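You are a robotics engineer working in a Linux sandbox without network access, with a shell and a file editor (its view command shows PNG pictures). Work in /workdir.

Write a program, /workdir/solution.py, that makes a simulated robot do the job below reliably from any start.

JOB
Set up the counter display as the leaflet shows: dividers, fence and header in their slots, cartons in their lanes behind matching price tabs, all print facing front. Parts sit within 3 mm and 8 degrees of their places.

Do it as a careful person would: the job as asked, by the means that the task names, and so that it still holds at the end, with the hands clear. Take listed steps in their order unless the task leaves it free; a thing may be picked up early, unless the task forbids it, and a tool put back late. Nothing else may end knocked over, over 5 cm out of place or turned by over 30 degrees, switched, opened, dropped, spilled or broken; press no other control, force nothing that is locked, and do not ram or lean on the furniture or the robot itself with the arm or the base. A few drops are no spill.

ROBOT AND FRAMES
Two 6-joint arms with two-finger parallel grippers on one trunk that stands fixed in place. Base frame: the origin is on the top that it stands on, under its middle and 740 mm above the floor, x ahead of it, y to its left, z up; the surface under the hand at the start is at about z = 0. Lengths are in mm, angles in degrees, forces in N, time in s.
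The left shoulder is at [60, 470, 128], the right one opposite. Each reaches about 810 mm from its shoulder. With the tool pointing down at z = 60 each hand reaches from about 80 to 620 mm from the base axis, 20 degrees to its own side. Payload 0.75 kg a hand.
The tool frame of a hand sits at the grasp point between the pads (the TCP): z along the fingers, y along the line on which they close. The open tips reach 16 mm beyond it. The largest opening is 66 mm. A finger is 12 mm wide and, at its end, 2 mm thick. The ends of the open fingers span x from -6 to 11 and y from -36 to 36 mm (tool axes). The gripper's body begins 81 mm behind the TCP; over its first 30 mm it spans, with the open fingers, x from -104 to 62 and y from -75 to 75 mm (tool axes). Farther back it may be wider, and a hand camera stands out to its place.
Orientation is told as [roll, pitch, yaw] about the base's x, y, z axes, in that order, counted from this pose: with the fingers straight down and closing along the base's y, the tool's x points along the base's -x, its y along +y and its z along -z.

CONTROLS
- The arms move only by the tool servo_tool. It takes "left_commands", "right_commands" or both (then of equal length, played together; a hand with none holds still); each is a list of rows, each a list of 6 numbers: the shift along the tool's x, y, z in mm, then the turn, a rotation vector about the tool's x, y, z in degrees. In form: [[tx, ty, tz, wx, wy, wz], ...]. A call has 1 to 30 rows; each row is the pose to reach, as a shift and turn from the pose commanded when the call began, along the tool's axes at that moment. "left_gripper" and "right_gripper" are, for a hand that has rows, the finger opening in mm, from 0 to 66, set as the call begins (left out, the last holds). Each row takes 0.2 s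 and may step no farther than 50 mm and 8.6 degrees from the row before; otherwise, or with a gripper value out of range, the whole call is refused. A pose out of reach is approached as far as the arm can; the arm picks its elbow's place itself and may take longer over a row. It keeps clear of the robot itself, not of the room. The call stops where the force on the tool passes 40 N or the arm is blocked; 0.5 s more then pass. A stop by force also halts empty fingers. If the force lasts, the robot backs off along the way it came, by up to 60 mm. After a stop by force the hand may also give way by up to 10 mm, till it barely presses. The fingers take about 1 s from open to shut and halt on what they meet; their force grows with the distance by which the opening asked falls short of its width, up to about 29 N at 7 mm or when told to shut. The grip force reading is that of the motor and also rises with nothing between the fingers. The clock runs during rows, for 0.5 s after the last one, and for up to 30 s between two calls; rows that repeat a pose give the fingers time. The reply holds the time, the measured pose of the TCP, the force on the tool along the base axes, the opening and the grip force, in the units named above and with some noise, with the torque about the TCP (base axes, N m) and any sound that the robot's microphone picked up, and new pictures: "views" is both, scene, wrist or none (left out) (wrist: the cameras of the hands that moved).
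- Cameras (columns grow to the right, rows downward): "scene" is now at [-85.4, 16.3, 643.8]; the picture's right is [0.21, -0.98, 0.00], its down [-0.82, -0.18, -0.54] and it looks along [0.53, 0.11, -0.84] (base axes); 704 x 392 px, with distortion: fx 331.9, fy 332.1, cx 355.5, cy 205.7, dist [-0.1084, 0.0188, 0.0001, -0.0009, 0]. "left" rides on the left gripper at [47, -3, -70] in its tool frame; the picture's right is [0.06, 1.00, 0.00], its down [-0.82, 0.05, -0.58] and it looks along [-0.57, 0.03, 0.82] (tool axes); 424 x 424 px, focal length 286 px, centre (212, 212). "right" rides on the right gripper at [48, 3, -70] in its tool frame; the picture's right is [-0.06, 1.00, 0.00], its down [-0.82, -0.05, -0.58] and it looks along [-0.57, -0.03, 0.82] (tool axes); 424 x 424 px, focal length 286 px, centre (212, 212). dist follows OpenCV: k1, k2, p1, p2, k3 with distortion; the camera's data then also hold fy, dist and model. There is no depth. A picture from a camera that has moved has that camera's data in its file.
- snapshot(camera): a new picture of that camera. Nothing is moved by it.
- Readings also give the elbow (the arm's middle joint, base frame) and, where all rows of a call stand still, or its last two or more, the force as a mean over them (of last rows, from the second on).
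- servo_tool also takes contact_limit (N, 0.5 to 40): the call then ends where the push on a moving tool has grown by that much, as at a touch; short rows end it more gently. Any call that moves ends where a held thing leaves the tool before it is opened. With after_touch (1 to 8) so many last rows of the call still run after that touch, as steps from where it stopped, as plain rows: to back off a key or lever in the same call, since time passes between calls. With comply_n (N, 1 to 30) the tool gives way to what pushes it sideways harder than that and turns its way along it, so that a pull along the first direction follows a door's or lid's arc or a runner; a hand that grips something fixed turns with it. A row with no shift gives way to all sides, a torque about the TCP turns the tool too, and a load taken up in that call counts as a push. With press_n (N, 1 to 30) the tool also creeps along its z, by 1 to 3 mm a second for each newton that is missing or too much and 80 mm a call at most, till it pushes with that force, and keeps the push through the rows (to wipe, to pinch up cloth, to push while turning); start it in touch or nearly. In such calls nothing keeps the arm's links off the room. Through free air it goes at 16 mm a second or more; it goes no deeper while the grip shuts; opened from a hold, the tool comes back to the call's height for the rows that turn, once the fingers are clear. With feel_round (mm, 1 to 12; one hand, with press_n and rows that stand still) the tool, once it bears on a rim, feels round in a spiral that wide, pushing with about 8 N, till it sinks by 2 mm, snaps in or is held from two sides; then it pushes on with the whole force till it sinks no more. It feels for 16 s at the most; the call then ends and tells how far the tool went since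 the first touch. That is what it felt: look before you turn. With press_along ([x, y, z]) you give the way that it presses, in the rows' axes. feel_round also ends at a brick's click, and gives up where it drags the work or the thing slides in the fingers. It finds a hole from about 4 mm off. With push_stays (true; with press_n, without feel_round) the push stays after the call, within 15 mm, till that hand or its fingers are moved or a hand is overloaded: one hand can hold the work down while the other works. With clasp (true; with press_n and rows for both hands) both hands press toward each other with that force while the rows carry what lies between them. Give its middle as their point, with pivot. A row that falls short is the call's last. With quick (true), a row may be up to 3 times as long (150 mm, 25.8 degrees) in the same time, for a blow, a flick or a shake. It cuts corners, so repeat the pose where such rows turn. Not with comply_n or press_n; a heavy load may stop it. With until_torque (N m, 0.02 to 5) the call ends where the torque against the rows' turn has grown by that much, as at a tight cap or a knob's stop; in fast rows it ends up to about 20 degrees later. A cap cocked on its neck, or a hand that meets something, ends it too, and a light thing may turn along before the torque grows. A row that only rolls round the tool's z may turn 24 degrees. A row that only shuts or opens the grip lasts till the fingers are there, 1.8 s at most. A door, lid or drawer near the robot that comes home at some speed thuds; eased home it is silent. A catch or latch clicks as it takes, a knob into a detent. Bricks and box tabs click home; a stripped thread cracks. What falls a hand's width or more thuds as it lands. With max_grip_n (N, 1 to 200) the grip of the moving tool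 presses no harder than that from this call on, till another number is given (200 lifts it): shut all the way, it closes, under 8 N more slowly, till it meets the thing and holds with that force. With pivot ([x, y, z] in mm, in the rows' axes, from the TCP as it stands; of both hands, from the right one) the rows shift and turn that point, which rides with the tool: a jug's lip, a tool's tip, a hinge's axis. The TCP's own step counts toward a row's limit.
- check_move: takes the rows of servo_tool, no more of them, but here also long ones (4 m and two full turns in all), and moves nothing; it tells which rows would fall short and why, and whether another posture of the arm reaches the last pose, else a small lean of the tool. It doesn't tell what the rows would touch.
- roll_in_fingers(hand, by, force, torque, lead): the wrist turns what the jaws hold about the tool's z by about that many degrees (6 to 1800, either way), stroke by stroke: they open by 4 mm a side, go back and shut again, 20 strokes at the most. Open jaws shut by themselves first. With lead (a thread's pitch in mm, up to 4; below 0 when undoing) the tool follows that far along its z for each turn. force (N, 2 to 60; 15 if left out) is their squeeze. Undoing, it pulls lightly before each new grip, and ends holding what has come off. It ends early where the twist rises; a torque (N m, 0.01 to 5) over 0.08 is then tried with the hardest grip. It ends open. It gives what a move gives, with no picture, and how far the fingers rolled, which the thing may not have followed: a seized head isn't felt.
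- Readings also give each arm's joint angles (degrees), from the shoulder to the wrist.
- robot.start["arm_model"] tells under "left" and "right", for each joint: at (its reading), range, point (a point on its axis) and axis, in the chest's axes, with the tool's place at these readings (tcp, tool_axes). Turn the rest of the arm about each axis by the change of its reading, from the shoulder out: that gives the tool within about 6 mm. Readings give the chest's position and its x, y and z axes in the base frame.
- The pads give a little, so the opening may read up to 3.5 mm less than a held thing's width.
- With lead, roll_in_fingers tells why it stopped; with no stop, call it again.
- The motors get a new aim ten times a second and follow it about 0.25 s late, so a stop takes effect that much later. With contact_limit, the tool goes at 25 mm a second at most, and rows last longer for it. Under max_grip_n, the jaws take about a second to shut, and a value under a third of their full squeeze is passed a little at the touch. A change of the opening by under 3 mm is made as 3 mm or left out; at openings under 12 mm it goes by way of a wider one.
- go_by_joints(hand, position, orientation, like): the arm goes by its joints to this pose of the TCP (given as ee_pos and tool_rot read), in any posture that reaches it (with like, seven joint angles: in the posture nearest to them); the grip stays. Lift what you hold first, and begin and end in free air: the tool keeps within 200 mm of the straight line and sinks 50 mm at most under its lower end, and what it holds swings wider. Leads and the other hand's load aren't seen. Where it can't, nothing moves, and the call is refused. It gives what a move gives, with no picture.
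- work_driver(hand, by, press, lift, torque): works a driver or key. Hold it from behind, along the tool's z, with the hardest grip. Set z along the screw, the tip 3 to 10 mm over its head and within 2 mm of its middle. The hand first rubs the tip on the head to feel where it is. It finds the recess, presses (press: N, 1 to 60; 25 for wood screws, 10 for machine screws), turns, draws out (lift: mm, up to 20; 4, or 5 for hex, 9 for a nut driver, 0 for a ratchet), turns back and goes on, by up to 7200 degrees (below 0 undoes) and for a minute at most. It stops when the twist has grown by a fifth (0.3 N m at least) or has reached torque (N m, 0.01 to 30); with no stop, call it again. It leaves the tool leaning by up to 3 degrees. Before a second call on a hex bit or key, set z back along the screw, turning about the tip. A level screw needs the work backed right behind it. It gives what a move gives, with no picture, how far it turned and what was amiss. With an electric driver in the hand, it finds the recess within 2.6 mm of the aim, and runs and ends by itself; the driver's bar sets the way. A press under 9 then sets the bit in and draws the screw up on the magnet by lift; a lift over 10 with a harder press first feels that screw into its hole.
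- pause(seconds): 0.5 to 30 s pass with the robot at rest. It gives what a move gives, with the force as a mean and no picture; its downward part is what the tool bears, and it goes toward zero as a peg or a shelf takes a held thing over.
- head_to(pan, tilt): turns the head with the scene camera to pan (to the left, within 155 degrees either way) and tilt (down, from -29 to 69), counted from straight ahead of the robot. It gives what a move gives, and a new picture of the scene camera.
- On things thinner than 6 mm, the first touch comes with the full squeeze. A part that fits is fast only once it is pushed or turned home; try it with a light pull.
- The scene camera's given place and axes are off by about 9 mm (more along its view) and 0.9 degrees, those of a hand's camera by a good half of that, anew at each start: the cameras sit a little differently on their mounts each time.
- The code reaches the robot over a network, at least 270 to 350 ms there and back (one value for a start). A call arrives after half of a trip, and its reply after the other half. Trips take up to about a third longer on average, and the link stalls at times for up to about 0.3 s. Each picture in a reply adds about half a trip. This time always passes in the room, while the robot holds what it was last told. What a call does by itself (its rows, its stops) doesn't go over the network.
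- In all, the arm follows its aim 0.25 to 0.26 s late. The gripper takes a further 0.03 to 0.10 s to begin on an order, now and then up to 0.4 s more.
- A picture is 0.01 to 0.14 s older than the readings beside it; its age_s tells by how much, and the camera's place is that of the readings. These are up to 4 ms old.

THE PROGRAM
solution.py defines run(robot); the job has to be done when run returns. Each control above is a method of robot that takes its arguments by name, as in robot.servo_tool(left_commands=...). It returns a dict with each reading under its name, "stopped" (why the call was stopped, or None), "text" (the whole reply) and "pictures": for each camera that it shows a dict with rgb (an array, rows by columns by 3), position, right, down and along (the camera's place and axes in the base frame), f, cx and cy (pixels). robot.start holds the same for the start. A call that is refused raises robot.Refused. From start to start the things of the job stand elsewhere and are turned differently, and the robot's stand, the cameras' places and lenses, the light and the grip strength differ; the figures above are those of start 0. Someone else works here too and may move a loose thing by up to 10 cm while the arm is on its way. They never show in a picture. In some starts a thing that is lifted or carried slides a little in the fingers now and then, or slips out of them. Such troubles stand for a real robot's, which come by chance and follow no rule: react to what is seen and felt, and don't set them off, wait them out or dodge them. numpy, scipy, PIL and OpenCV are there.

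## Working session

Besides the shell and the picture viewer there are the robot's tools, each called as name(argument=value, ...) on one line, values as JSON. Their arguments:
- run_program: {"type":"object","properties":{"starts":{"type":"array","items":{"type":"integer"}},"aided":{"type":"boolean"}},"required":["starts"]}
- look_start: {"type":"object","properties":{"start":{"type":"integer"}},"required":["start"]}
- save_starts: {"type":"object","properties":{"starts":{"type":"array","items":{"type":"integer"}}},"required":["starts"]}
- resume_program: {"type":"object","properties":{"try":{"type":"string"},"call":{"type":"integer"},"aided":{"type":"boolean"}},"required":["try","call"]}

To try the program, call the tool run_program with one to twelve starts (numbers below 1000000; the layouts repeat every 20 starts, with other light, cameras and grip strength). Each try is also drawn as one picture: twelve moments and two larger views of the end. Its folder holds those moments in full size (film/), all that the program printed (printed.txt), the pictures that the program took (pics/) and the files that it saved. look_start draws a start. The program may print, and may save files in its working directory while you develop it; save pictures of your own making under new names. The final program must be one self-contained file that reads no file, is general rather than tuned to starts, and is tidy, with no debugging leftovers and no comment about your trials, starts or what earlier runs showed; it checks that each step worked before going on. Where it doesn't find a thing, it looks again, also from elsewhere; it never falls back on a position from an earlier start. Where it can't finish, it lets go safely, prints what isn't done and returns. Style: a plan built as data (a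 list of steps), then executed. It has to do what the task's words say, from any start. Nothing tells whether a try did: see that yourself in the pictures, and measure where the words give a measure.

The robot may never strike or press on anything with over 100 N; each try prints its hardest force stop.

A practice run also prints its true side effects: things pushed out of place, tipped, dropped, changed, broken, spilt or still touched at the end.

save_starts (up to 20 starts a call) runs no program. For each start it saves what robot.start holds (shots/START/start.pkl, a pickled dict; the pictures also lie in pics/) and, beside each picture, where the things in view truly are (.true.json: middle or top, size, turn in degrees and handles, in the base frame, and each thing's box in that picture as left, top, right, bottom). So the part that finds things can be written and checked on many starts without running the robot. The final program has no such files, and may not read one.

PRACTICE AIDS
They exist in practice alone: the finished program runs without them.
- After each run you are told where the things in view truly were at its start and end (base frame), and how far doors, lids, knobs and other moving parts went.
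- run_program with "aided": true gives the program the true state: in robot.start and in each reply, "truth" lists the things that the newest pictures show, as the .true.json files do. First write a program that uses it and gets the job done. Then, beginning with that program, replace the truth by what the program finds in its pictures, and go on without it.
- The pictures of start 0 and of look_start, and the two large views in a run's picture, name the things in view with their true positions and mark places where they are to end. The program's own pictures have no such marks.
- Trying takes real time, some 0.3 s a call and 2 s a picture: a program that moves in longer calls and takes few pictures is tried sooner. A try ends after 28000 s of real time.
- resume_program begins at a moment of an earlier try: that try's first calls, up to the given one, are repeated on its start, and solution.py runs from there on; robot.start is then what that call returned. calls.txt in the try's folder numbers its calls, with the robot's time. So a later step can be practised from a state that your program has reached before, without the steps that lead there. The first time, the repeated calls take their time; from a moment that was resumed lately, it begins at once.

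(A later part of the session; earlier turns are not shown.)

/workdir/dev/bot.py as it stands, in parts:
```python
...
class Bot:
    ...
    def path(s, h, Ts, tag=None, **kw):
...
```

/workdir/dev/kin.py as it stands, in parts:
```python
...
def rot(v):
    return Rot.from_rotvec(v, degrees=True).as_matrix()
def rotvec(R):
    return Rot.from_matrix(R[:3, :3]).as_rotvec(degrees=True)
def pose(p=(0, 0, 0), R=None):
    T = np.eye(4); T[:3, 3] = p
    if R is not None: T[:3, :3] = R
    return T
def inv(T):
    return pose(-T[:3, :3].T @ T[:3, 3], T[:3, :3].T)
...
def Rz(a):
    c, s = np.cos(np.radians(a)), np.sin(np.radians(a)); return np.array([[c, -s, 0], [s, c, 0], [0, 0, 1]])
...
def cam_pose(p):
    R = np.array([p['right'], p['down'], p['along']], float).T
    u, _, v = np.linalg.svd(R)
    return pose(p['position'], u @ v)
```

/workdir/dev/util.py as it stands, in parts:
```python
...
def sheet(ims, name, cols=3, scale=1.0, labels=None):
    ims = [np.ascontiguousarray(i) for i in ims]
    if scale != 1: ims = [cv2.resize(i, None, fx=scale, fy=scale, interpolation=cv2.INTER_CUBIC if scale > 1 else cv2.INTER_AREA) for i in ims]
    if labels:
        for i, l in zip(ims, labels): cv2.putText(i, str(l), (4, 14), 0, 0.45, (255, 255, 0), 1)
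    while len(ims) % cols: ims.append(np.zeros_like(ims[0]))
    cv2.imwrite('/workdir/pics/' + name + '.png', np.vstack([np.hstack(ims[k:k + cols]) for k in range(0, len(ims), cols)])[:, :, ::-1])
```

View /workdir/pics/a.png

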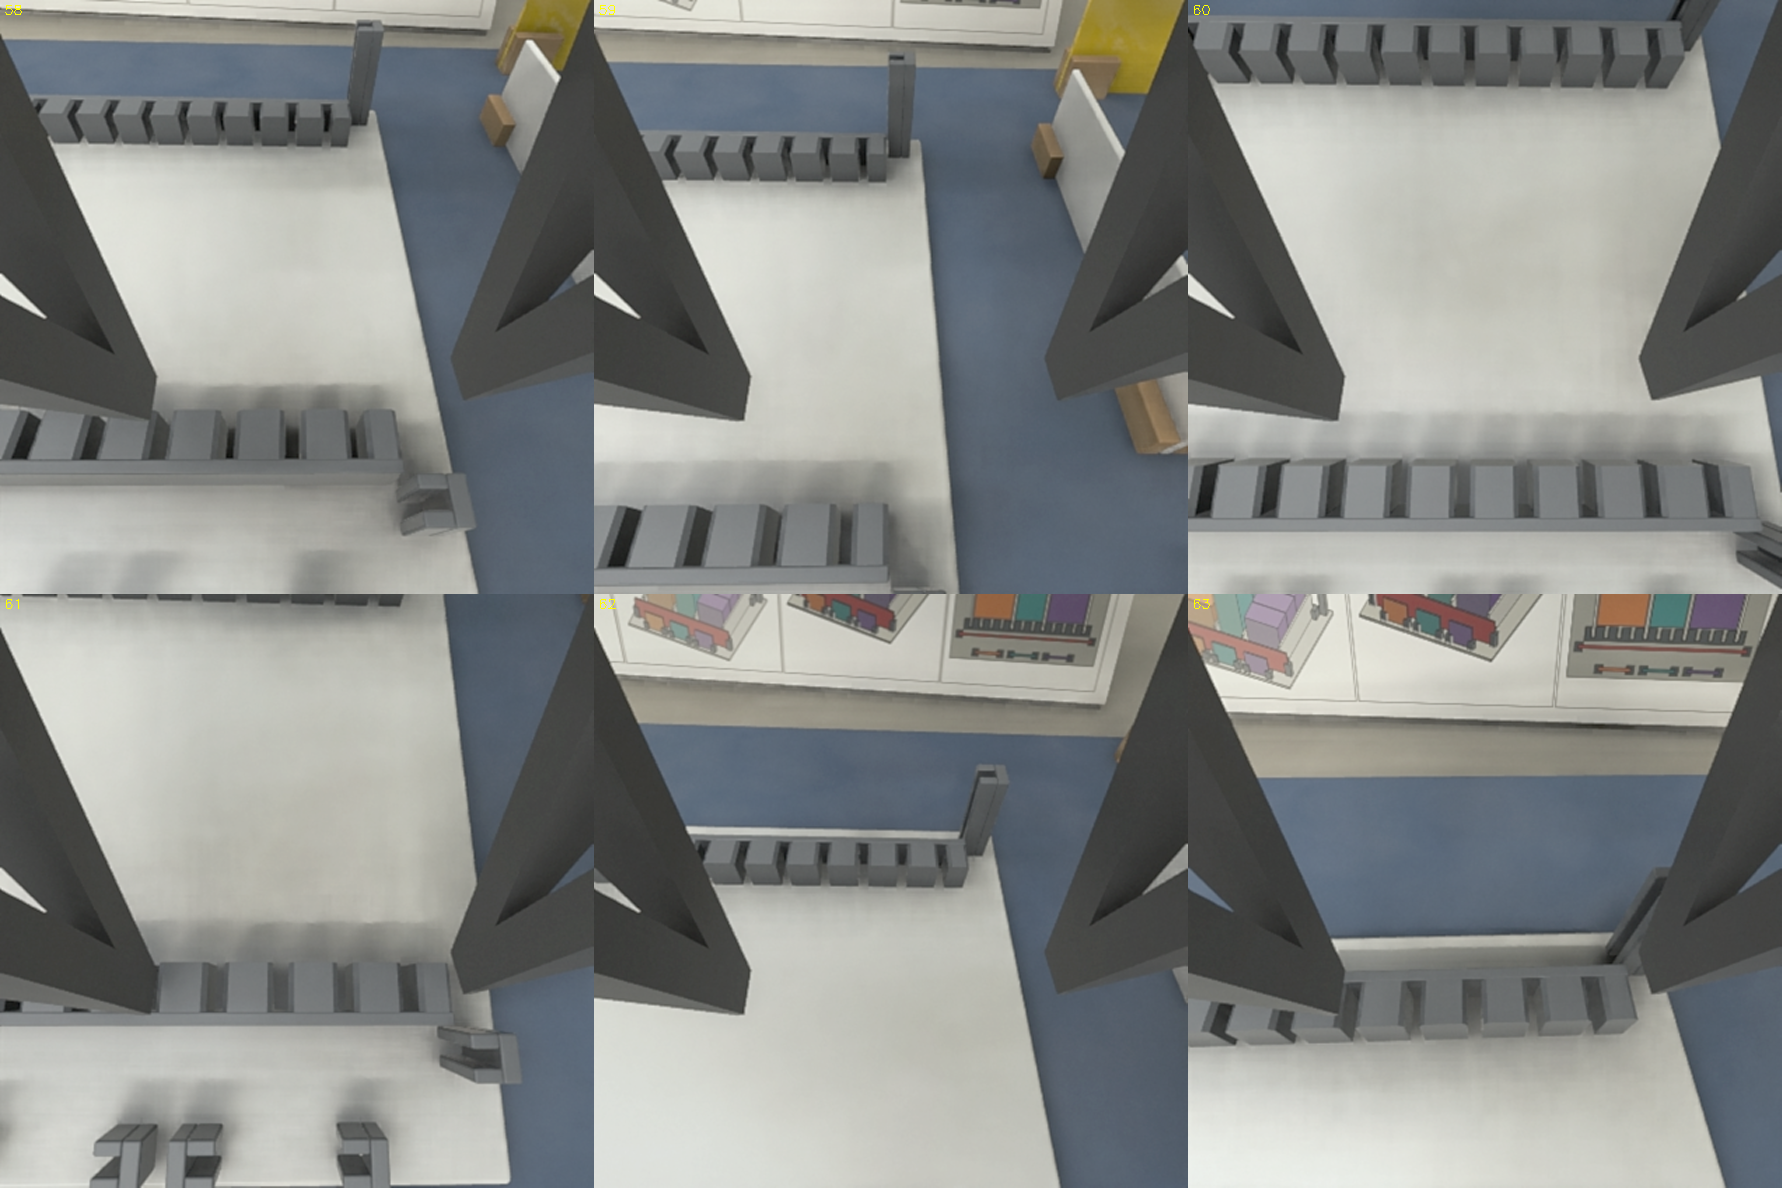

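View /workdir/pics/c.png

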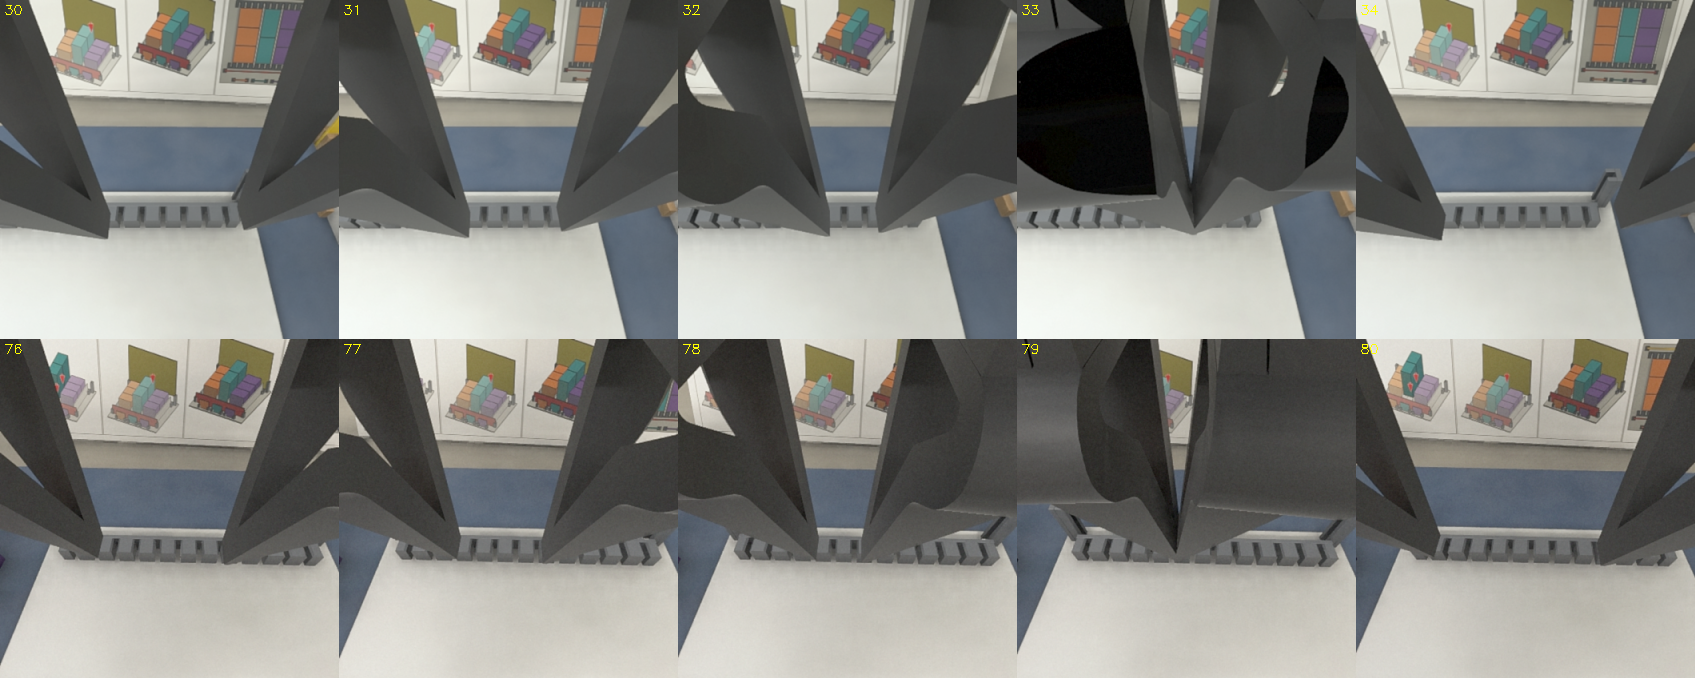

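```bash
cd /workdir; cat > dev/vis.py <<'EOF'
import cv2, numpy as np
from kin import *
PAINT = {'table': (150, 146, 130), 'mat': (62, 80, 106), 'wood': (160, 122, 75), 'plate': (212, 212, 205), 'grey': (86, 90, 92),
         'white': (222, 222, 216), 'red': (200, 45, 42), 'yellow': (215, 180, 25), 'orange': (220, 110, 35), 'purple': (105, 62, 145), 'teal': (35, 130, 125)}
NAMES = list(PAINT); COLOURS = np.array([PAINT[n] for n in NAMES], float)
def apply(T, X): return X @ T[:3, :3].T + T[:3, 3]
class Body:
    def __init__(s, boxes, T=None, name=None):
        s.name = name
        s.T = np.eye(4) if T is None else T
        b = np.array([x[:6] for x in boxes], float).reshape(-1, 3, 2)
        s.lo, s.hi = b.min(2), b.max(2)
        s.paint = np.array([NAMES.index(x[6]) for x in boxes])
        rows = []
        for i, (lo, hi) in enumerate(zip(s.lo, s.hi)):
            for a in range(3):
                u, v = (a + 1) % 3, (a + 2) % 3
                n = max(1, int(hi[a] - lo[a]))
                t = (np.arange(n) + 0.5) / n * (hi[a] - lo[a])
                for su in (-1, 1):
                    for sv in (-1, 1):
                        r = np.zeros((n, 13))
                        r[:, a] = lo[a] + t; r[:, u] = hi[u] if su > 0 else lo[u]; r[:, v] = hi[v] if sv > 0 else lo[v]
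                        r[:, 3 + a] = (hi[a] - lo[a]) / n; r[:, 6 + u] = su; r[:, 9 + v] = sv
                        r[:, 12] = i
                        rows.append(np.c_[r, np.minimum(t, t[::-1])])
        s.edge = np.vstack(rows)
    def cast(s, origin, rays):
        Ti = inv(s.T); o = apply(Ti, origin); d = rays @ Ti[:3, :3].T
        k = (1 / np.where(np.abs(d) < 1e-9, 1e-9, d)).astype(np.float32)
        lo, hi = (s.lo - o).astype(np.float32), (s.hi - o).astype(np.float32)
        near = []; far = np.inf
        for a in range(3):
            t0, t1 = k[:, a, None] * lo[:, a], k[:, a, None] * hi[:, a]
            near.append(np.minimum(t0, t1)); far = np.minimum(far, np.maximum(t0, t1))
        t = np.maximum(np.maximum(near[0], near[1]), near[2])
        t[(t > far) | (t < 0)] = np.inf
        box = t.argmin(1); i = np.arange(len(d))
        axis = np.argmax([n[i, box] for n in near], 0)
        return t[i, box], box, -np.sign(d[i, axis])[:, None] * s.T[:3, :3].T[axis]
class View:
    def __init__(s, pic, T=None):
        s.rgb = pic['rgb']; s.T = cam_pose(pic) if T is None else T
        s.f = np.array([pic['f'], pic.get('fy', pic['f'])]); s.c = np.array([pic['cx'], pic['cy']]) - 0.5
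        if 'dist' in pic:
            K = np.array([[s.f[0], 0, s.c[0]], [0, s.f[1], s.c[1]], [0, 0, 1]])
            s.rgb = cv2.undistort(s.rgb, K, np.array(pic['dist'], float))
        s.img = cv2.GaussianBlur(s.rgb.astype(np.float32), (0, 0), 0.6)
        s.free = np.zeros(s.rgb.shape[:2], bool); s.free[3:-3, 3:-3] = True
    def project(s, X, T=None):
        P = apply(inv(s.T if T is None else T), X)
        return P[..., :2] / np.maximum(P[..., 2:], 1e-3) * s.f + s.c, P[..., 2]
    def rays(s, uv):
        return np.c_[(uv - s.c) / s.f, np.ones(len(uv))] @ s.T[:3, :3].T
    def clear(s, uv):
        h, w = s.free.shape
        return s.free[np.clip(uv[..., 1], 0, h - 1).round().astype(int), np.clip(uv[..., 0], 0, w - 1).round().astype(int)]
    def sample(s, uv, img=None):
        m = uv.reshape(len(uv), -1, 2).astype(np.float32)
        return cv2.remap(s.img if img is None else img, m, None, cv2.INTER_CUBIC, borderMode=cv2.BORDER_REPLICATE).reshape(*uv.shape[:-1], -1)
    def cast(s, bodies, uv):
        rays = s.rays(uv); n = len(uv)
        depth = np.full(n, np.inf); who = np.full(n, -1); box = np.zeros(n, int); paint = np.zeros(n, int); normal = np.zeros((n, 3)); normal[:, 2] = 1
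        for k, b in enumerate(bodies):
            t, i, nn = b.cast(s.T[:3, 3], rays)
            m = t < depth
            depth[m] = t[m]; who[m] = k; box[m] = i[m]; paint[m] = b.paint[i[m]]; normal[m] = nn[m]
        colour = COLOURS[paint] * (0.66 + 0.34 * np.clip(normal[:, 2:], 0, 1))
        return depth, who, box, colour
    def edges(s, bodies, wanted=None, step=5.0):
        out = []
        for k, b in enumerate(bodies):
            if wanted is not None and b not in wanted: continue
            e = b.edge; to_cam = apply(inv(b.T), s.T[:3, 3]) - e[:, :3]
            e = e[((e[:, 6:9] * to_cam).sum(1) > 0) | ((e[:, 9:12] * to_cam).sum(1) > 0)]
            X = apply(b.T, e[:, :3]); uv, z = s.project(X)
            m = (z > 15) & s.clear(uv); e, X, uv, z = e[m], X[m], uv[m], z[m]
            d = s.project(X + e[:, 3:6] @ b.T[:3, :3].T)[0] - uv; l = np.linalg.norm(d, axis=1) + 1e-9
            m = (e[:, 13] * l > 1.8)
            m &= np.diff(np.floor(np.cumsum(l * m) / step), prepend=0) > 0
            out.append(np.c_[X, uv, d[:, 1] / l, -d[:, 0] / l, z, np.full(len(e), k), e[:, 12], e[:, 6:9] + e[:, 9:12]][m])
        o = np.vstack(out); n = len(o)
        uv, nn = o[:, 3:5], o[:, 5:7]
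        depth, who, box, colour = s.cast(bodies, np.vstack([uv, uv - 1.3 * nn, uv + 1.3 * nn]))
        own = (who.reshape(3, n) == o[:, 8]) & (box.reshape(3, n) == o[:, 9])
        colour = colour.reshape(3, n, 3); change = colour[2] - colour[1]; size = np.linalg.norm(change, axis=1)
        m = (depth[:n] > o[:, 7] - 0.4) & (own[1] | own[2]) & (size > 25)
        return dict(X=o[m, :3], uv=uv[m], n=nn[m], body=o[m, 8].astype(int), box=o[m, 9].astype(int), side=o[m, 10:13],
                    change=change[m] / size[m, None], size=size[m], level=(colour[1] + colour[2])[m].mean(1) / 2)
    def peaks(s, E, reach, keep=4):
        k = np.arange(-reach - 1.5, reach + 1.6, 0.5)
        t = E['n'][:, ::-1] * [1, -1]
        P = E['uv'][:, None] + k[:, None] * E['n'][:, None]
        prof = sum(s.sample(P + a * t[:, None]) for a in (-1.2, 0, 1.2)) / 3
        g = prof[:, 2:] - prof[:, :-2]; level = (prof[:, 2:] + prof[:, :-2]).mean(2) / 2
        r = (g * E['change'][:, None]).sum(2); cos = r / (np.linalg.norm(g, axis=2) + 1e-6)
        a, b, c = r[:, :-2], r[:, 1:-1], r[:, 2:]
        top = (b > a) & (b >= c) & (b > 2.5) & s.clear(P[:, 2:-2])
        at = k[2:-2] + 0.25 * (a - c) / np.minimum(a - 2 * b + c, -1e-6)
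        strength = b / (level[:, 1:-1] + 15) / (E['size'] / (E['level'] + 15))[:, None] / 0.33
        q = np.where(top, np.clip(strength, 0, 1) * np.clip(cos[:, 1:-1], 0, 1) ** 4, 0)
        i = np.argsort(-q, axis=1)[:, :keep]
        return np.take_along_axis(np.where(top, at, 0), i, 1), np.take_along_axis(q, i, 1)
    def jacobian(s, E, centre):
        """Shift of each edge sample across its edge per mm and degree (world axes) of the body about centre."""
        P = apply(inv(s.T), E['X']); n = E['n'] * s.f
        g = (np.c_[n, -(n * P[:, :2]).sum(1) / P[:, 2]] / P[:, 2:]) @ s.T[:3, :3].T
        return np.c_[g, np.radians(np.cross(E['X'] - centre, g))]
def twist(d, centre):
    R = rot(d[3:]); return pose(centre + d[:3] - R @ centre, R)
def untwist(D, centre):
    return np.r_[apply(D, centre) - centre, rotvec(D)]
def settle(J, at, q, info, d0, widths):
    d = np.zeros(6)
    for w in widths:
        e = at - (J @ d)[:, None]
        p = q * np.exp(-0.5 * (e / w) ** 2)
        total = p.sum(1); weight = total / (total + 0.15) * q.max(1) / max(w, 1.0) ** 2
        aim = (p * at).sum(1) / (total + 1e-9)
        H = (J * weight[:, None]).T @ J
        d = np.linalg.solve(H + info, J.T @ (weight * aim) - info @ d0)
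    return d, H, total
def fit_camera(v, bodies, sigma, wanted=None, reaches=(10, 5, 3, 2), centre=None):
    T0 = v.T.copy(); centre = T0[:3, 3] + 90 * T0[:3, 2] if centre is None else centre
    info = np.diag(1 / np.array(sigma, float) ** 2)
    for reach in reaches:
        E = v.edges(bodies, wanted)
        at, q = v.peaks(E, reach)
        d, H, total = settle(v.jacobian(E, centre), at, q, info, untwist(T0 @ inv(v.T), centre), np.geomspace(reach * 0.6, max(0.6, reach * 0.2), 6))
        v.T = inv(twist(d, centre)) @ v.T
    return (total > 0.25).mean(), len(total), H
def search(v, bodies, wanted=None, shift=44, turns=(-6, -3, 0, 3, 6), scales=(0.93, 1, 1.07), best=3):
    """Coarse search over shifts, turns and zooms of the picture; gives camera poses."""
    E = v.edges(bodies, wanted, step=7)
    if len(E['uv']) > 300:
        i = np.linspace(0, len(E['uv']) - 1, 300).astype(int); E = {k: a[i] for k, a in E.items()}
    im = cv2.GaussianBlur(v.img, (0, 0), 2.2)
    G = np.dstack([np.gradient(im, axis=1), np.gradient(im, axis=0)]) / (im.mean(2, keepdims=True) + 15) * v.free[..., None]
    pad = shift + 80; G = np.pad(G, ((pad, pad), (pad, pad), (0, 0)))
    w = (np.c_[E['change'] * E['n'][:, :1], E['change'] * E['n'][:, 1:]] / (0.13 * E['size'] / (E['level'] + 15))[:, None]).astype(np.float32)
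    mid = E['uv'].mean(0); found = []
    for a in turns:
        for sc in scales:
            T = v.T @ pose(R=Rz(a)); z = v.project(E['X'])[1].mean()
            T = T @ pose([0, 0, z * (1 / sc - 1)])
            uv = v.project(E['X'], T)[0].round().astype(int) + pad
            S = sum(np.clip(G[y - shift:y + shift + 1:2, x - shift:x + shift + 1:2] @ k, -0.3, 1) for (x, y), k in zip(uv, w))
            y, x = np.unravel_index(S.argmax(), S.shape); du, dv = (2 * np.array([x, y]) - shift) / v.f
            found.append((S.max(), T @ pose(R=rot(np.degrees([dv, -du, 0]) * 0.85))))
    return [T for _, T in sorted(found, key=lambda f: -f[0])[:best]]
def draw(v, bodies, scale=2, wanted=None, step=3):
    E = v.edges(bodies, wanted, step=step)
    im = cv2.resize(np.clip((v.rgb / 255.) ** 0.75 * 255 * np.where(v.free, 1, 0.6)[..., None], 0, 255).astype(np.uint8), None, fx=scale, fy=scale, interpolation=cv2.INTER_CUBIC)
    for u in E['uv']: cv2.circle(im, tuple((((u + 0.5) * scale - 0.5) * 8).round().astype(int)), 5, (0, 255, 0), -1, cv2.LINE_AA, 3)
    return im
def dark_mask(v):
    from scipy import ndimage as ni
    im = cv2.GaussianBlur(v.img, (0, 0), 1.2)
    m = (im.max(2) < 62) & (np.ptp(im, axis=2) < 16)
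    lab, n = ni.label(ni.binary_opening(m, iterations=4))
    keep = set(lab[300:, :6].ravel()) | set(lab[300:, -6:].ravel()); keep.discard(0)
    return ni.binary_dilation(np.isin(lab, list(keep)), iterations=6)
EOF
cat > dev/geo.py <<'EOF'
from vis import *
G0 = dict(cx=320., cy=0., pz=16., pf=-117., pb=92., pw=108., ti=60.5, to=72.5, bo=75.5, th=12., bh=12., pitch=15., slot=4.4, end=90.,
          fx=-82., fh=20., hx=83., hh=45., tx=-106., tbh=10., tpitch=52.5,
          us=2.2, uo=5.2, fi=92., fe=98.7, fo=101.7, hi=92., he=98.7, ho=101.7, ci=14., ce=19.7, co=22.7,
          b0=150., b1=500., b2=-370., b3=400.)
def tray_boxes(g):
    class P: pass
    p = P(); p.__dict__.update(g); z = p.pz
    B = [(p.pf, p.pb, -p.pw, p.pw, 12, z, 'plate')]
    sl = (np.arange(12) - 5.5) * p.pitch
    ys = np.r_[-p.end, np.c_[sl - p.slot / 2, sl + p.slot / 2].ravel(), p.end].reshape(-1, 2)
    for s in (-1, 1):
        B += [(s * p.ti, s * p.to, a, b, z, z + p.th, 'grey') for a, b in ys]
        B += [(s * p.to, s * p.bo, -p.end, p.end, z, z + p.bh, 'grey')]
    for x, y, h, i, e, o in [(p.fx, 0, p.fh, p.fi, p.fe, p.fo), (p.hx, 0, p.hh, p.hi, p.he, p.ho)] + [(p.tx, k * p.tpitch, p.tbh, p.ci, p.ce, p.co) for k in (-1, 0, 1)]:
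        for s in (-1, 1):
            B += [(x - p.uo, x + p.uo, y + s * e, y + s * o, z, z + h, 'grey')]
            B += [(x + t * p.us, x + t * p.uo, y + s * i, y + s * e, z, z + h, 'grey') for t in (-1, 1)]
    return [(b[0] + p.cx, b[1] + p.cx, b[2] + p.cy, b[3] + p.cy, *b[4:]) for b in B]
def slab(size, paint, at, yaw=0):
    a, b, c = np.array(size) / 2
    return Body([(-a, a, -b, b, -c, c, paint)], pose(at, Rz(yaw)))
def parts():
    return [slab((143, 3, 36), 'white', (320, y, 30)) for y in (-165, -220, -275, -330)] + [slab((3, 196, 36), 'red', (195, -250, 30))] + \
           [slab((39, 54, 58), c, (x, y, 41), a) for c, x, y, a in [('orange', 262, 350, 3), ('orange', 262, 262, -2), ('orange', 262, 174, 1), ('purple', 340, 350, 1), ('purple', 340, 262, 3), ('purple', 340, 174, -2)]] + \
           [slab((59, 39, 95), 'teal', (422, y, 59.5), a) for y, a in [(350, -2), (262, 1)]] + [slab((3, 196, 140), 'yellow', (441, -280, 82))] + \
           [slab((3, 38, 32), c, (190, y, 28)) for c, y in [('orange', 345), ('teal', 260), ('purple', 175)]]
def board_boxes(g):
    return [(g['b0'], g['b1'], g['b2'], g['b3'], 11, 12, 'mat'), (g['b0'], g['b1'], g['b2'], g['b3'], 0, 11, 'wood')]
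EOF
cat > dev/t1.py <<'EOF'
import sys; sys.path.insert(0,'dev')
from bot import *; from util import *; from geo import *
import time
L=pickle.load(open('runs/003_start0/log.pkl','rb'))
W=[Body(tray_boxes(G0)),Body(board_boxes(G0))]+parts()
ims=[]
for i in (11,12,14,21):
    v=View(L[i][3]['pictures']['right']); v.free&=~dark_mask(v); T0=v.T.copy()
    t=time.time(); res=[]
    for T in search(v,W,W[:1]+W[2:]):
        v.T=T; r=fit_camera(v,W,[10]*3+[5]*3,W[:1]+W[2:]); res.append((r[0],v.T))
    v.T=max(res,key=lambda r:r[0])[1]
    print(i,[r[0] for r in res],time.time()-t,v.T[:3,3]-T0[:3,3],rotvec(v.T@inv(T0)))
    ims.append(draw(v,W)[::-1,::-1])
sheet(ims,'a',2,0.8)
EOF
python3 dev/t1.py
```

```text
11 [np.float64(0.349862258953168), np.float64(0.3545706371191136), np.float64(0.283072546230441)] 0.30280542373657227 [ 22.28 -20.73 -14.45] [ 1.78 -2.94  3.1 ]
12 [np.float64(0.18424962852897475), np.float64(0.40222575516693165), np.float64(0.3209302325581395)] 0.29782867431640625 [ 19.56 -16.87  -9.25] [ 1.57 -5.68  4.54]
14 [np.float64(0.11195928753180662), np.float64(0.12167300380228137), np.float64(0.11486486486486487)] 0.30690765380859375 [  8.56   4.69 -12.15] [-2.57 -5.57 -0.66]
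21 [np.float64(0.27685325264750377), np.float64(0.1493411420204978), np.float64(0.32686567164179103)] 0.29499387741088867 [28.68 -3.12 17.59] [-3.52  0.89  3.26]
```

View /workdir/pics/a.png

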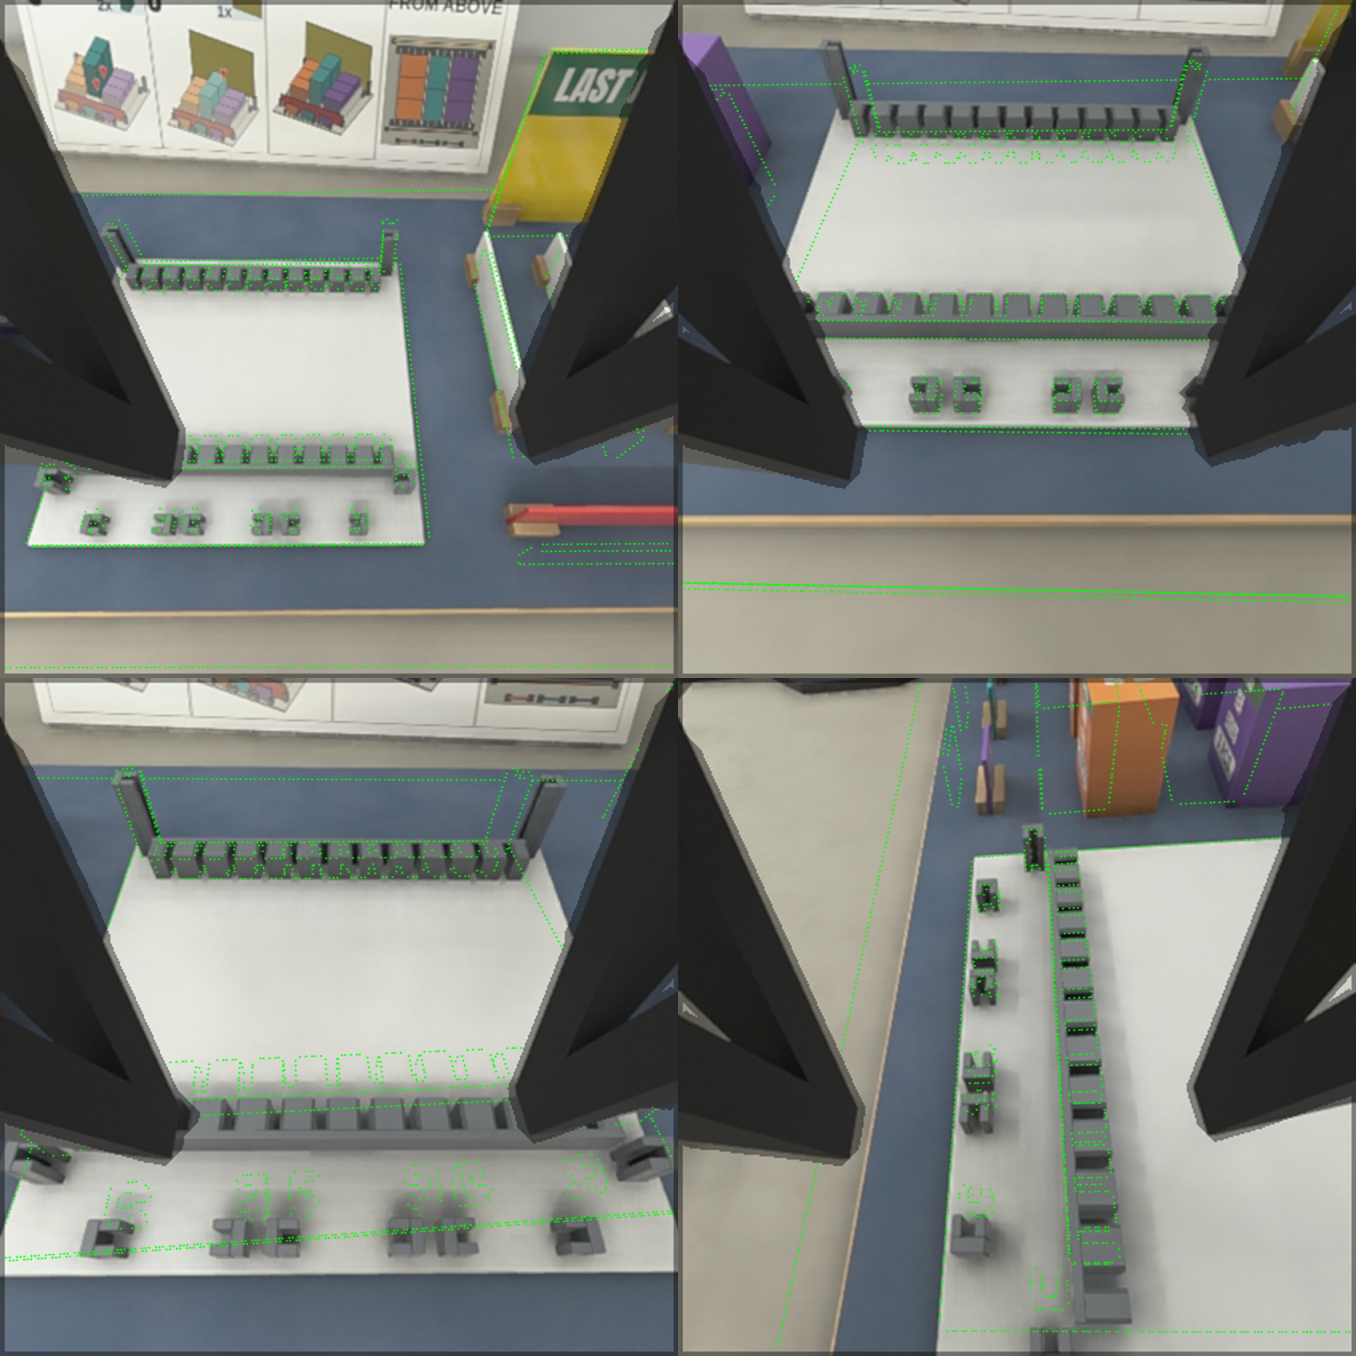

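```bash
cd /workdir; cat > dev/t2.py <<'EOF'
import sys; sys.path.insert(0,'dev')
from bot import *; from util import *; from geo import *
from scipy.optimize import least_squares
L=pickle.load(open('runs/003_start0/log.pkl','rb'))
V=[View(L[i][3]['pictures']['right']) for i in (11,12,14,21)]
names=['cx','pf','pb','pw','ti','end','fx','fh','hx','hh','tx','tpitch','ce']
def pts(g):
    c=g['cx'];z=16
    FL=(c+g['pf'],g['pw'],z);FR=(c+g['pf'],-g['pw'],z);BR=(c+g['pb'],-g['pw'],z)
    H=lambda s:(c+g['hx'],s*97,z+g['hh']); F=lambda s:(c+g['fx'],s*97,z+g['fh']); C=lambda s:(c+g['ti'],s*g['end'],z)
    K=lambda k,s:(c+g['tx'],k*g['tpitch']+s*g['ce'],z+10)
    return [[(28,545,FL),(425,543,FR),(401,262,BR),(524,512,(195,-152,48)),(507,522,(195,-152,12)),(486,233,(391.5,-165,48)),(560,235,(391.5,-220,48)),(548,50,(441,-182,152)),(389,232,H(-1)),(113,232,H(1)),(405,481,F(-1)),(50,481,F(1)),(379,291,C(-1)),(132,289,C(1)),(94,524,K(1,1)),(359,522,K(-1,-1))],
    [(833,45,H(1)),(1197,50,H(-1)),(853,136,C(1)),(1177,140,C(-1)),(1316,60,(391.5,-165,48)),(925,391,K(1,-1)),(967,391,K(0,1)),(1068,392,K(0,-1)),(1108,392,K(-1,1))],
    [(125,776,H(1)),(550,780,H(-1)),(157,878,C(1)),(522,879,C(-1)),(104,1242,K(1,1)),(228,1242,K(1,-1)),(280,1242,K(0,1)),(408,1240,K(0,-1)),(459,1240,K(-1,1)),(580,1239,K(-1,-1)),(30,1168,F(1)),(650,1165,F(-1))],
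    [(975,857,FL),(1034,830,F(1)),(1086,815,(243,146.7,12)),(1158,812,(282,147.3,12)),(1081,682,(243,146.7,70)),(1176,680,(282,147.3,70)),(988,892,K(1,1)),(970,1240,K(-1,-1)),(1050,1345,F(-1)),(986,722,(190,156,44))]]
def f(x):
    g=dict(G0); g.update(zip(names,x[24:])); r=[]
    for k,(v,P) in enumerate(zip(V,pts(g))):
        uv=np.array([(423.5-(p[0]-678*(k%2))/1.6,423.5-(p[1]-678*(k//2))/1.6) for p in P])
        r.append((v.project(np.array([p[2] for p in P],float),v.T@pose(x[6*k:6*k+3],rot(x[6*k+3:6*k+6])))[0]-uv).ravel())
    return np.concatenate(r)
s=least_squares(f,np.r_[np.zeros(24),[G0[n] for n in names]],loss='soft_l1')
print(np.abs(s.fun).max(),s.fun.std(),s.x[:24].reshape(4,6),{n:round(float(x),1) for n,x in zip(names,s.x[24:])})
v=V[0]; v.T=v.T@pose(s.x[:3],rot(s.x[3:6]))
for p in [(300,610),(300,196)]:
    d=v.rays(423.5-np.array([p])/1.6)[0]; print(v.T[:3,3]+d*(12-v.T[2,3])/d[2])
EOF
python3 dev/t2.py
```

```text
16.98376073698421 2.4054782674482307 [[-8.05  9.61 11.27 -0.68  1.02 -2.74]
 [-8.17 13.54  9.22  0.05  1.3  -2.97]
 [-7.27 16.72  9.57  0.95  0.93 -2.9 ]
 [-7.95  1.49  4.49  1.37  3.15 -1.78]] {'cx': 161.2, 'pf': 23.7, 'pb': 229.2, 'pw': 107.3, 'ti': 199.4, 'end': 93.1, 'fx': 53.7, 'fh': 16.4, 'hx': 220.8, 'hh': 39.4, 'tx': 33.0, 'tpitch': 53.0, 'ce': 18.8}
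[154.3  -39.37  12.  ]
[470.2  -26.75  12.  ]
```

```bash
cd /workdir; python3 - <<'EOF'
import re
s=open('dev/geo.py').read()
s=s.replace("cx=320., cy=0., pz=16., pf=-117., pb=92., pw=108.","cx=300., cy=0., pz=16., pf=-115., pb=90., pw=107.").replace("end=90.","end=91.").replace("fx=-82., fh=20., hx=83., hh=45.","fx=-84., fh=17., hx=82., hh=40.").replace("b0=150., b1=500.","b0=155., b1=470.")
open('dev/geo.py','w').write(s)
EOF
cat > dev/t3.py <<'EOF'
import sys; sys.path.insert(0,'dev')
from bot import *; from util import *; from geo import *
import time
W=[Body(tray_boxes(G0)),Body(board_boxes(G0))]+parts()
out=[]
for run in ('003','004'):
  L=pickle.load(open(f'runs/{run}_start0/log.pkl','rb'))
  for i,(tag,h,c,r) in enumerate(L):
    if not h or not r.get('pictures') or tag in ('leaf','gap'): continue
    v=View(r['pictures'][h]); v.free&=~dark_mask(v); T0=v.T.copy()
    res=[]; A=pose([-8,10,9],rot([0.3,1.2,-2.8])) if h=='right' else np.eye(4)
    v.T=v.T@A
    for T in search(v,W,None,best=5):
        v.T=T; q=fit_camera(v,W,[10]*3+[5]*3,None,reaches=(14,10,6,3,2)); res.append((q[0],v.T))
    q,v.T=max(res,key=lambda r:r[0])
    D=inv(T0)@v.T
    print(run,i,tag,h,round(q,2),D[:3,3],rotvec(D))
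    out.append((run,i,tag,h,q,v.T))
pickle.dump(out,open('dev/poses0.pkl','wb'))
EOF
python3 dev/t3.py | awk 'NR%2==0'
```

```text
003 10 tray right 0.43 [-11.04   9.15  16.78] [-0.76  1.48 -2.73]
003 12 trayclose right 0.39 [-7.55 11.83 13.05] [-0.72  1.1  -2.87]
003 14 trayclose right 0.46 [-7.82  9.   11.2 ] [-0.84  1.07 -2.91]
003 16 trayclose right 0.54 [-6.84 12.74 12.81] [-0.12  0.82 -2.74]
003 18 trayclose right 0.76 [-7.84 11.43 11.89] [-0.12  1.09 -2.92]
003 20 tray right 0.37 [-16.81   1.46   2.24] [ 1.13  4.03 -0.92]
003 22 tray right 0.4 [-8.25 -1.69  5.72] [ 0.5   2.64 -1.89]
003 24 div right 0.56 [-4.45 10.96 10.38] [ 0.06  1.27 -2.91]
003 27 tabs left 0.35 [-5.53  0.3   1.49] [-4.22 -1.72  0.63]
004 5 base right 0.52 [-9.24 11.36 13.81] [-0.5   1.33 -2.84]
004 7 step right 0.53 [-8.62 11.15 14.37] [-0.58  1.17 -2.89]
004 9 step right 0.47 [-8.08  8.69 11.04] [-0.89  1.11 -2.73]
004 11 step right 0.45 [-7.84  8.9  11.38] [-0.84  1.07 -2.8 ]
004 13 step right 0.45 [-8.04  8.95 11.47] [-0.84  1.06 -2.78]
004 15 step right 0.42 [-8.52 10.73 14.5 ] [-0.71  1.24 -2.96]
004 17 step right 0.51 [-9.01 10.62 14.74] [-0.66  1.32 -2.94]
004 19 step right 0.52 [-7.4  11.88 13.45] [-0.33  0.91 -2.84]
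004 21 step right 0.57 [-6.11 11.03 13.5 ] [-0.44  0.67 -2.82]
004 23 step right 0.68 [-6.31 11.94 14.01] [-0.24  0.64 -2.81]
004 25 step right 0.64 [-7.11 11.74 13.4 ] [-0.29  0.82 -2.8 ]
004 27 step right 0.53 [-6.89 11.77 13.37] [-0.38  0.8  -2.85]
004 29 step right 0.55 [-9.39 11.49 13.74] [-0.47  1.36 -2.87]
004 36 rand right 0.6 [-16.72   9.57   7.78] [ 0.55  2.83 -2.82]
004 38 rand right 0.53 [-3.67 13.52 15.98] [-0.93  2.12 -2.91]
004 40 rand right 0.5 [-8.42  4.59  6.48] [ 0.15  1.37 -3.41]
004 42 rand right 0.38 [-8.1   6.66  8.48] [-0.34  0.63 -2.87]
004 44 rand right 0.34 [-9.83 11.03 13.08] [-0.97  2.1  -2.61]
004 46 rand right 0.57 [-6.55 14.5  12.1 ] [ 0.01  1.15 -3.1 ]
004 48 rand right 0.36 [-0.7   9.77 16.99] [ 0.63  1.6  -2.47]
004 50 rand right 0.42 [-12.94   1.76   6.59] [ 0.46  2.39 -2.73]
004 52 rand right 0.54 [-9.51 13.85 15.82] [-0.31  1.94 -2.79]
004 54 rand right 0.4 [-13.18   1.1    1.28] [ 0.76  3.01 -2.26]
004 56 rand right 0.71 [-4.81 13.79 14.77] [-0.47  0.93 -2.69]
004 59 close right 0.55 [-7.33  8.49 15.55] [-1.05  1.52 -3.15]
004 61 close right 0.36 [-7.48  9.1   9.8 ] [-0.64  1.28 -3.44]
004 63 close right 0.46 [-6.49  8.62 13.69] [-1.01  0.6  -2.81]
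004 65 close right 0.37 [-11.52  12.71  18.04] [ 2.69  2.07 -1.76]
004 67 close right 0.52 [3.31 8.55 7.64] [-1.24  1.48 -2.15]
004 69 close right 0.47 [ 2.11 10.9  12.59] [-1.45  2.51 -2.31]
004 75 base left 0.6 [-13.7   -6.03   4.87] [-4.6  -2.    0.79]
004 82 rand left 0.63 [-10.32  -9.2    5.89] [-4.02 -2.8   1.62]
004 84 rand left 0.61 [-8.98  9.7  13.19] [0.56 2.3  4.31]
004 86 rand left 0.68 [-12.29   7.97  12.8 ] [-2.19  2.65  3.2 ]
004 88 rand left 0.27 [-0.24  0.18 16.19] [-1.42 -6.63  1.74]
004 90 rand left 0.44 [  6.13 -14.48  -7.09] [-0.36 -4.82 -1.19]
004 92 rand left 0.84 [-14.99 -10.94   4.63] [-4.18 -1.85  2.41]
004 94 rand left 0.64 [-13.23   6.32  12.55] [-2.6   1.28  4.05]
004 96 rand left 0.53 [  2.97 -17.13   0.68] [-1.62 -5.52 -0.2 ]
004 98 rand left 0.75 [-14.17  -2.98  10.36] [-4.4   0.39  2.62]
004 100 rand left 0.66 [ -1.5  -13.72 -11.13] [-1.75 -4.84 -2.17]
004 102 rand left 0.59 [-4.98  5.19 16.23] [-0.82  1.06  3.14]
```

```bash
cd /workdir; cat > dev/ba.py <<'EOF'
import sys; sys.path.insert(0,'dev')
from bot import *; from util import *; from geo import *
import geo
def ba(views, g, names, build, reaches, fit_f=False, sig=3.0):
    for reach in reaches:
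        W=build(g); n=len(names)+1
        dW=[]
        for nm in names:
            g2=dict(g); g2[nm]+=0.01; W2=build(g2, True)
            dW.append([((np.array([x[:6] for x in b],float).reshape(-1,3,2).min(2)-w.lo)*100,(np.array([x[:6] for x in b],float).reshape(-1,3,2).max(2)-w.hi)*100) for b,w in zip(W2,W)])
        data=[]
        for v in views:
            E=v.edges(W); at,q=v.peaks(E,reach); c=v.T[:3,3]+90*v.T[:3,2]; J=v.jacobian(E,c); K=np.zeros((len(J),n))
            for j,d in enumerate(dW):
                for b,(dl,dh) in enumerate(d):
                    m=E['body']==b; s=E['side'][m]; bx=E['box'][m]
                    K[m,j]=(J[m,:3]*((s>0)*dh[bx]+(s<0)*dl[bx])).sum(1)
            if fit_f: K[:,-1]=((E['uv']-v.c)/v.f*E['n']).sum(1)
            data.append((J,K,at,q,c))
        x=np.zeros(n); ds=[np.zeros(6) for v in views]
        for w in np.geomspace(reach*0.6,max(0.6,reach*0.2),6):
            A=np.eye(n)/sig**2; bb=np.zeros(n); keep=[]; inl=[]; rr=[]
            for (J,K,at,q,c),d in zip(data,ds):
                pr=J@d+K@x; p=q*np.exp(-0.5*((at-pr[:,None])/w)**2); tot=p.sum(1); wt=tot/(tot+0.15)*q.max(1); aim=(p*at).sum(1)/(tot+1e-9)
                Hi=np.linalg.inv((J*wt[:,None]).T@J+np.eye(6)*0.01); B=(J*wt[:,None]).T@K; gj=J.T@(wt*aim)
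                A+=(K*wt[:,None]).T@K-B.T@Hi@B; bb+=K.T@(wt*aim)-B.T@Hi@gj; keep.append((Hi,B,gj)); inl.append((tot>0.25).mean()); rr.append((aim-pr)[tot>0.25])
            x=np.linalg.solve(A,bb); ds=[Hi@(gj-B@x) for Hi,B,gj in keep]
        for v,d,dd in zip(views,ds,data): v.T=inv(twist(d,dd[4]))@v.T; v.f=v.f+x[-1]
        for nm,dx in zip(names,x): g[nm]+=dx
        print(reach,'inliers',np.mean(inl).round(3),'rms',np.concatenate(rr).std().round(3),'f',views[0].f)
    print({k:round(float(g[k]),2) for k in names})
    return inl
def build(g, raw=False):
    B=[tray_boxes(g),board_boxes(g)]
    return B if raw else [Body(b) for b in B]+parts()
if __name__=='__main__':
    P=pickle.load(open('dev/poses0.pkl','rb')); Ls={r:pickle.load(open(f'runs/{r}_start0/log.pkl','rb')) for r in('003','004')}
    views=[]
    for run,i,tag,h,q,T in P:
        v=View(Ls[run][i][3]['pictures'][h],T); v.free&=~dark_mask(v); v.key=(run,i,tag,h,q); views.append(v)
    g=dict(G0); names=[k for k in g if k not in('b2','b3')]
    good=[v for v in views if v.key[4]>0.5 and v.key[2]!='step']
    ba(good,g,names,build,(6,5,4,3))
    W=build(g)
    for v in views:
        res=[]
        for T in [v.T]+search(v,W,None,best=2):
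            v.T=T; q=fit_camera(v,W,[10]*3+[5]*3,None,reaches=(14,10,6,3,2)); res.append((q[0],v.T))
        v.q,v.T=max(res,key=lambda r:r[0])
    print(np.array([v.q for v in views]))
    good=[v for v in views if v.q>0.6 and v.key[2]!='step']
    ba(good,g,names,build,(4,3,2,2),True)
    pickle.dump([(*v.key[:4],v.q,v.T) for v in views],open('dev/poses1.pkl','wb')); pickle.dump(g,open('dev/g1.pkl','wb'))
    W=build(g)
    sheet([draw(v,W)[::-1,::-1] for v in views if v.key[:2] in [('003',11),('003',18),('004',58),('004',68)]],'a',2,0.9)
EOF
python3 dev/ba.py
```

```text
6 inliers 0.78 rms 0.441 f [285.6 285.6]
5 inliers 0.801 rms 0.398 f [285.6 285.6]
4 inliers 0.789 rms 0.361 f [285.6 285.6]
3 inliers 0.764 rms 0.316 f [285.6 285.6]
{'cx': 296.13, 'cy': 5.21, 'pz': 17.36, 'pf': -112.35, 'pb': 91.91, 'pw': 107.99, 'ti': 61.37, 'to': 72.4, 'bo': 75.29, 'th': 13.62, 'bh': 13.78, 'pitch': 14.99, 'slot': 3.82, 'end': 92.1, 'fx': -81.26, 'fh': 19.68, 'hx': 82.31, 'hh': 40.02, 'tx': -103.39, 'tbh': 12.81, 'tpitch': 52.6, 'us': 1.95, 'uo': 4.66, 'fi': 93.33, 'fe': 99.2, 'fo': 102.75, 'hi': 93.04, 'he': 98.87, 'ho': 102.65, 'ci': 13.69, 'ce': 19.61, 'co': 23.42, 'b0': 152.48, 'b1': 468.15}
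[0.86 0.7  0.79 0.51 0.5  0.78 0.75 0.72 0.78 0.85 0.85 0.75 0.7  0.63 0.55 0.55 0.35 0.49 0.67 0.7  0.7  0.72 0.71 0.75 0.78 0.75 0.75 0.72 0.73 0.77 0.72 0.7  0.69 0.67 0.69 0.69 0.75 0.79 0.78
 0.75 0.66 0.65 0.69 0.7  0.84 0.78 0.7  0.75 0.72 0.85 0.83 0.77 0.71 0.71 0.81 0.72 0.69 0.74 0.82 0.75 0.75 0.73 0.72 0.76 0.78 0.78 0.6  0.7  0.73 0.73 0.89 0.64 0.68 0.7  0.68 0.71 0.74 0.7
 0.75 0.78 0.77 0.77 0.7  0.74 0.7  0.8  0.83 0.63 0.71 0.76 0.72 0.94 0.76 0.74 0.79 0.77 0.79 0.91 0.72 0.83 0.74 0.79]
4 inliers 0.787 rms 0.38 f [284.36 284.36]
3 inliers 0.756 rms 0.328 f [284.15 284.15]
2 inliers 0.757 rms 0.322 f [284.05 284.05]
2 inliers 0.757 rms 0.322 f [284.06 284.06]
{'cx': 295.68, 'cy': 5.24, 'pz': 17.6, 'pf': -112.32, 'pb': 91.9, 'pw': 107.91, 'ti': 61.26, 'to': 72.3, 'bo': 75.16, 'th': 13.64, 'bh': 13.87, 'pitch': 14.98, 'slot': 3.74, 'end': 91.96, 'fx': -81.23, 'fh': 20.09, 'hx': 82.29, 'hh': 39.93, 'tx': -103.3, 'tbh': 12.67, 'tpitch': 52.49, 'us': 1.99, 'uo': 4.7, 'fi': 92.9, 'fe': 98.81, 'fo': 102.39, 'hi': 92.97, 'he': 98.74, 'ho': 102.55, 'ci': 13.76, 'ce': 19.64, 'co': 23.28, 'b0': 152.27, 'b1': 467.88}
```

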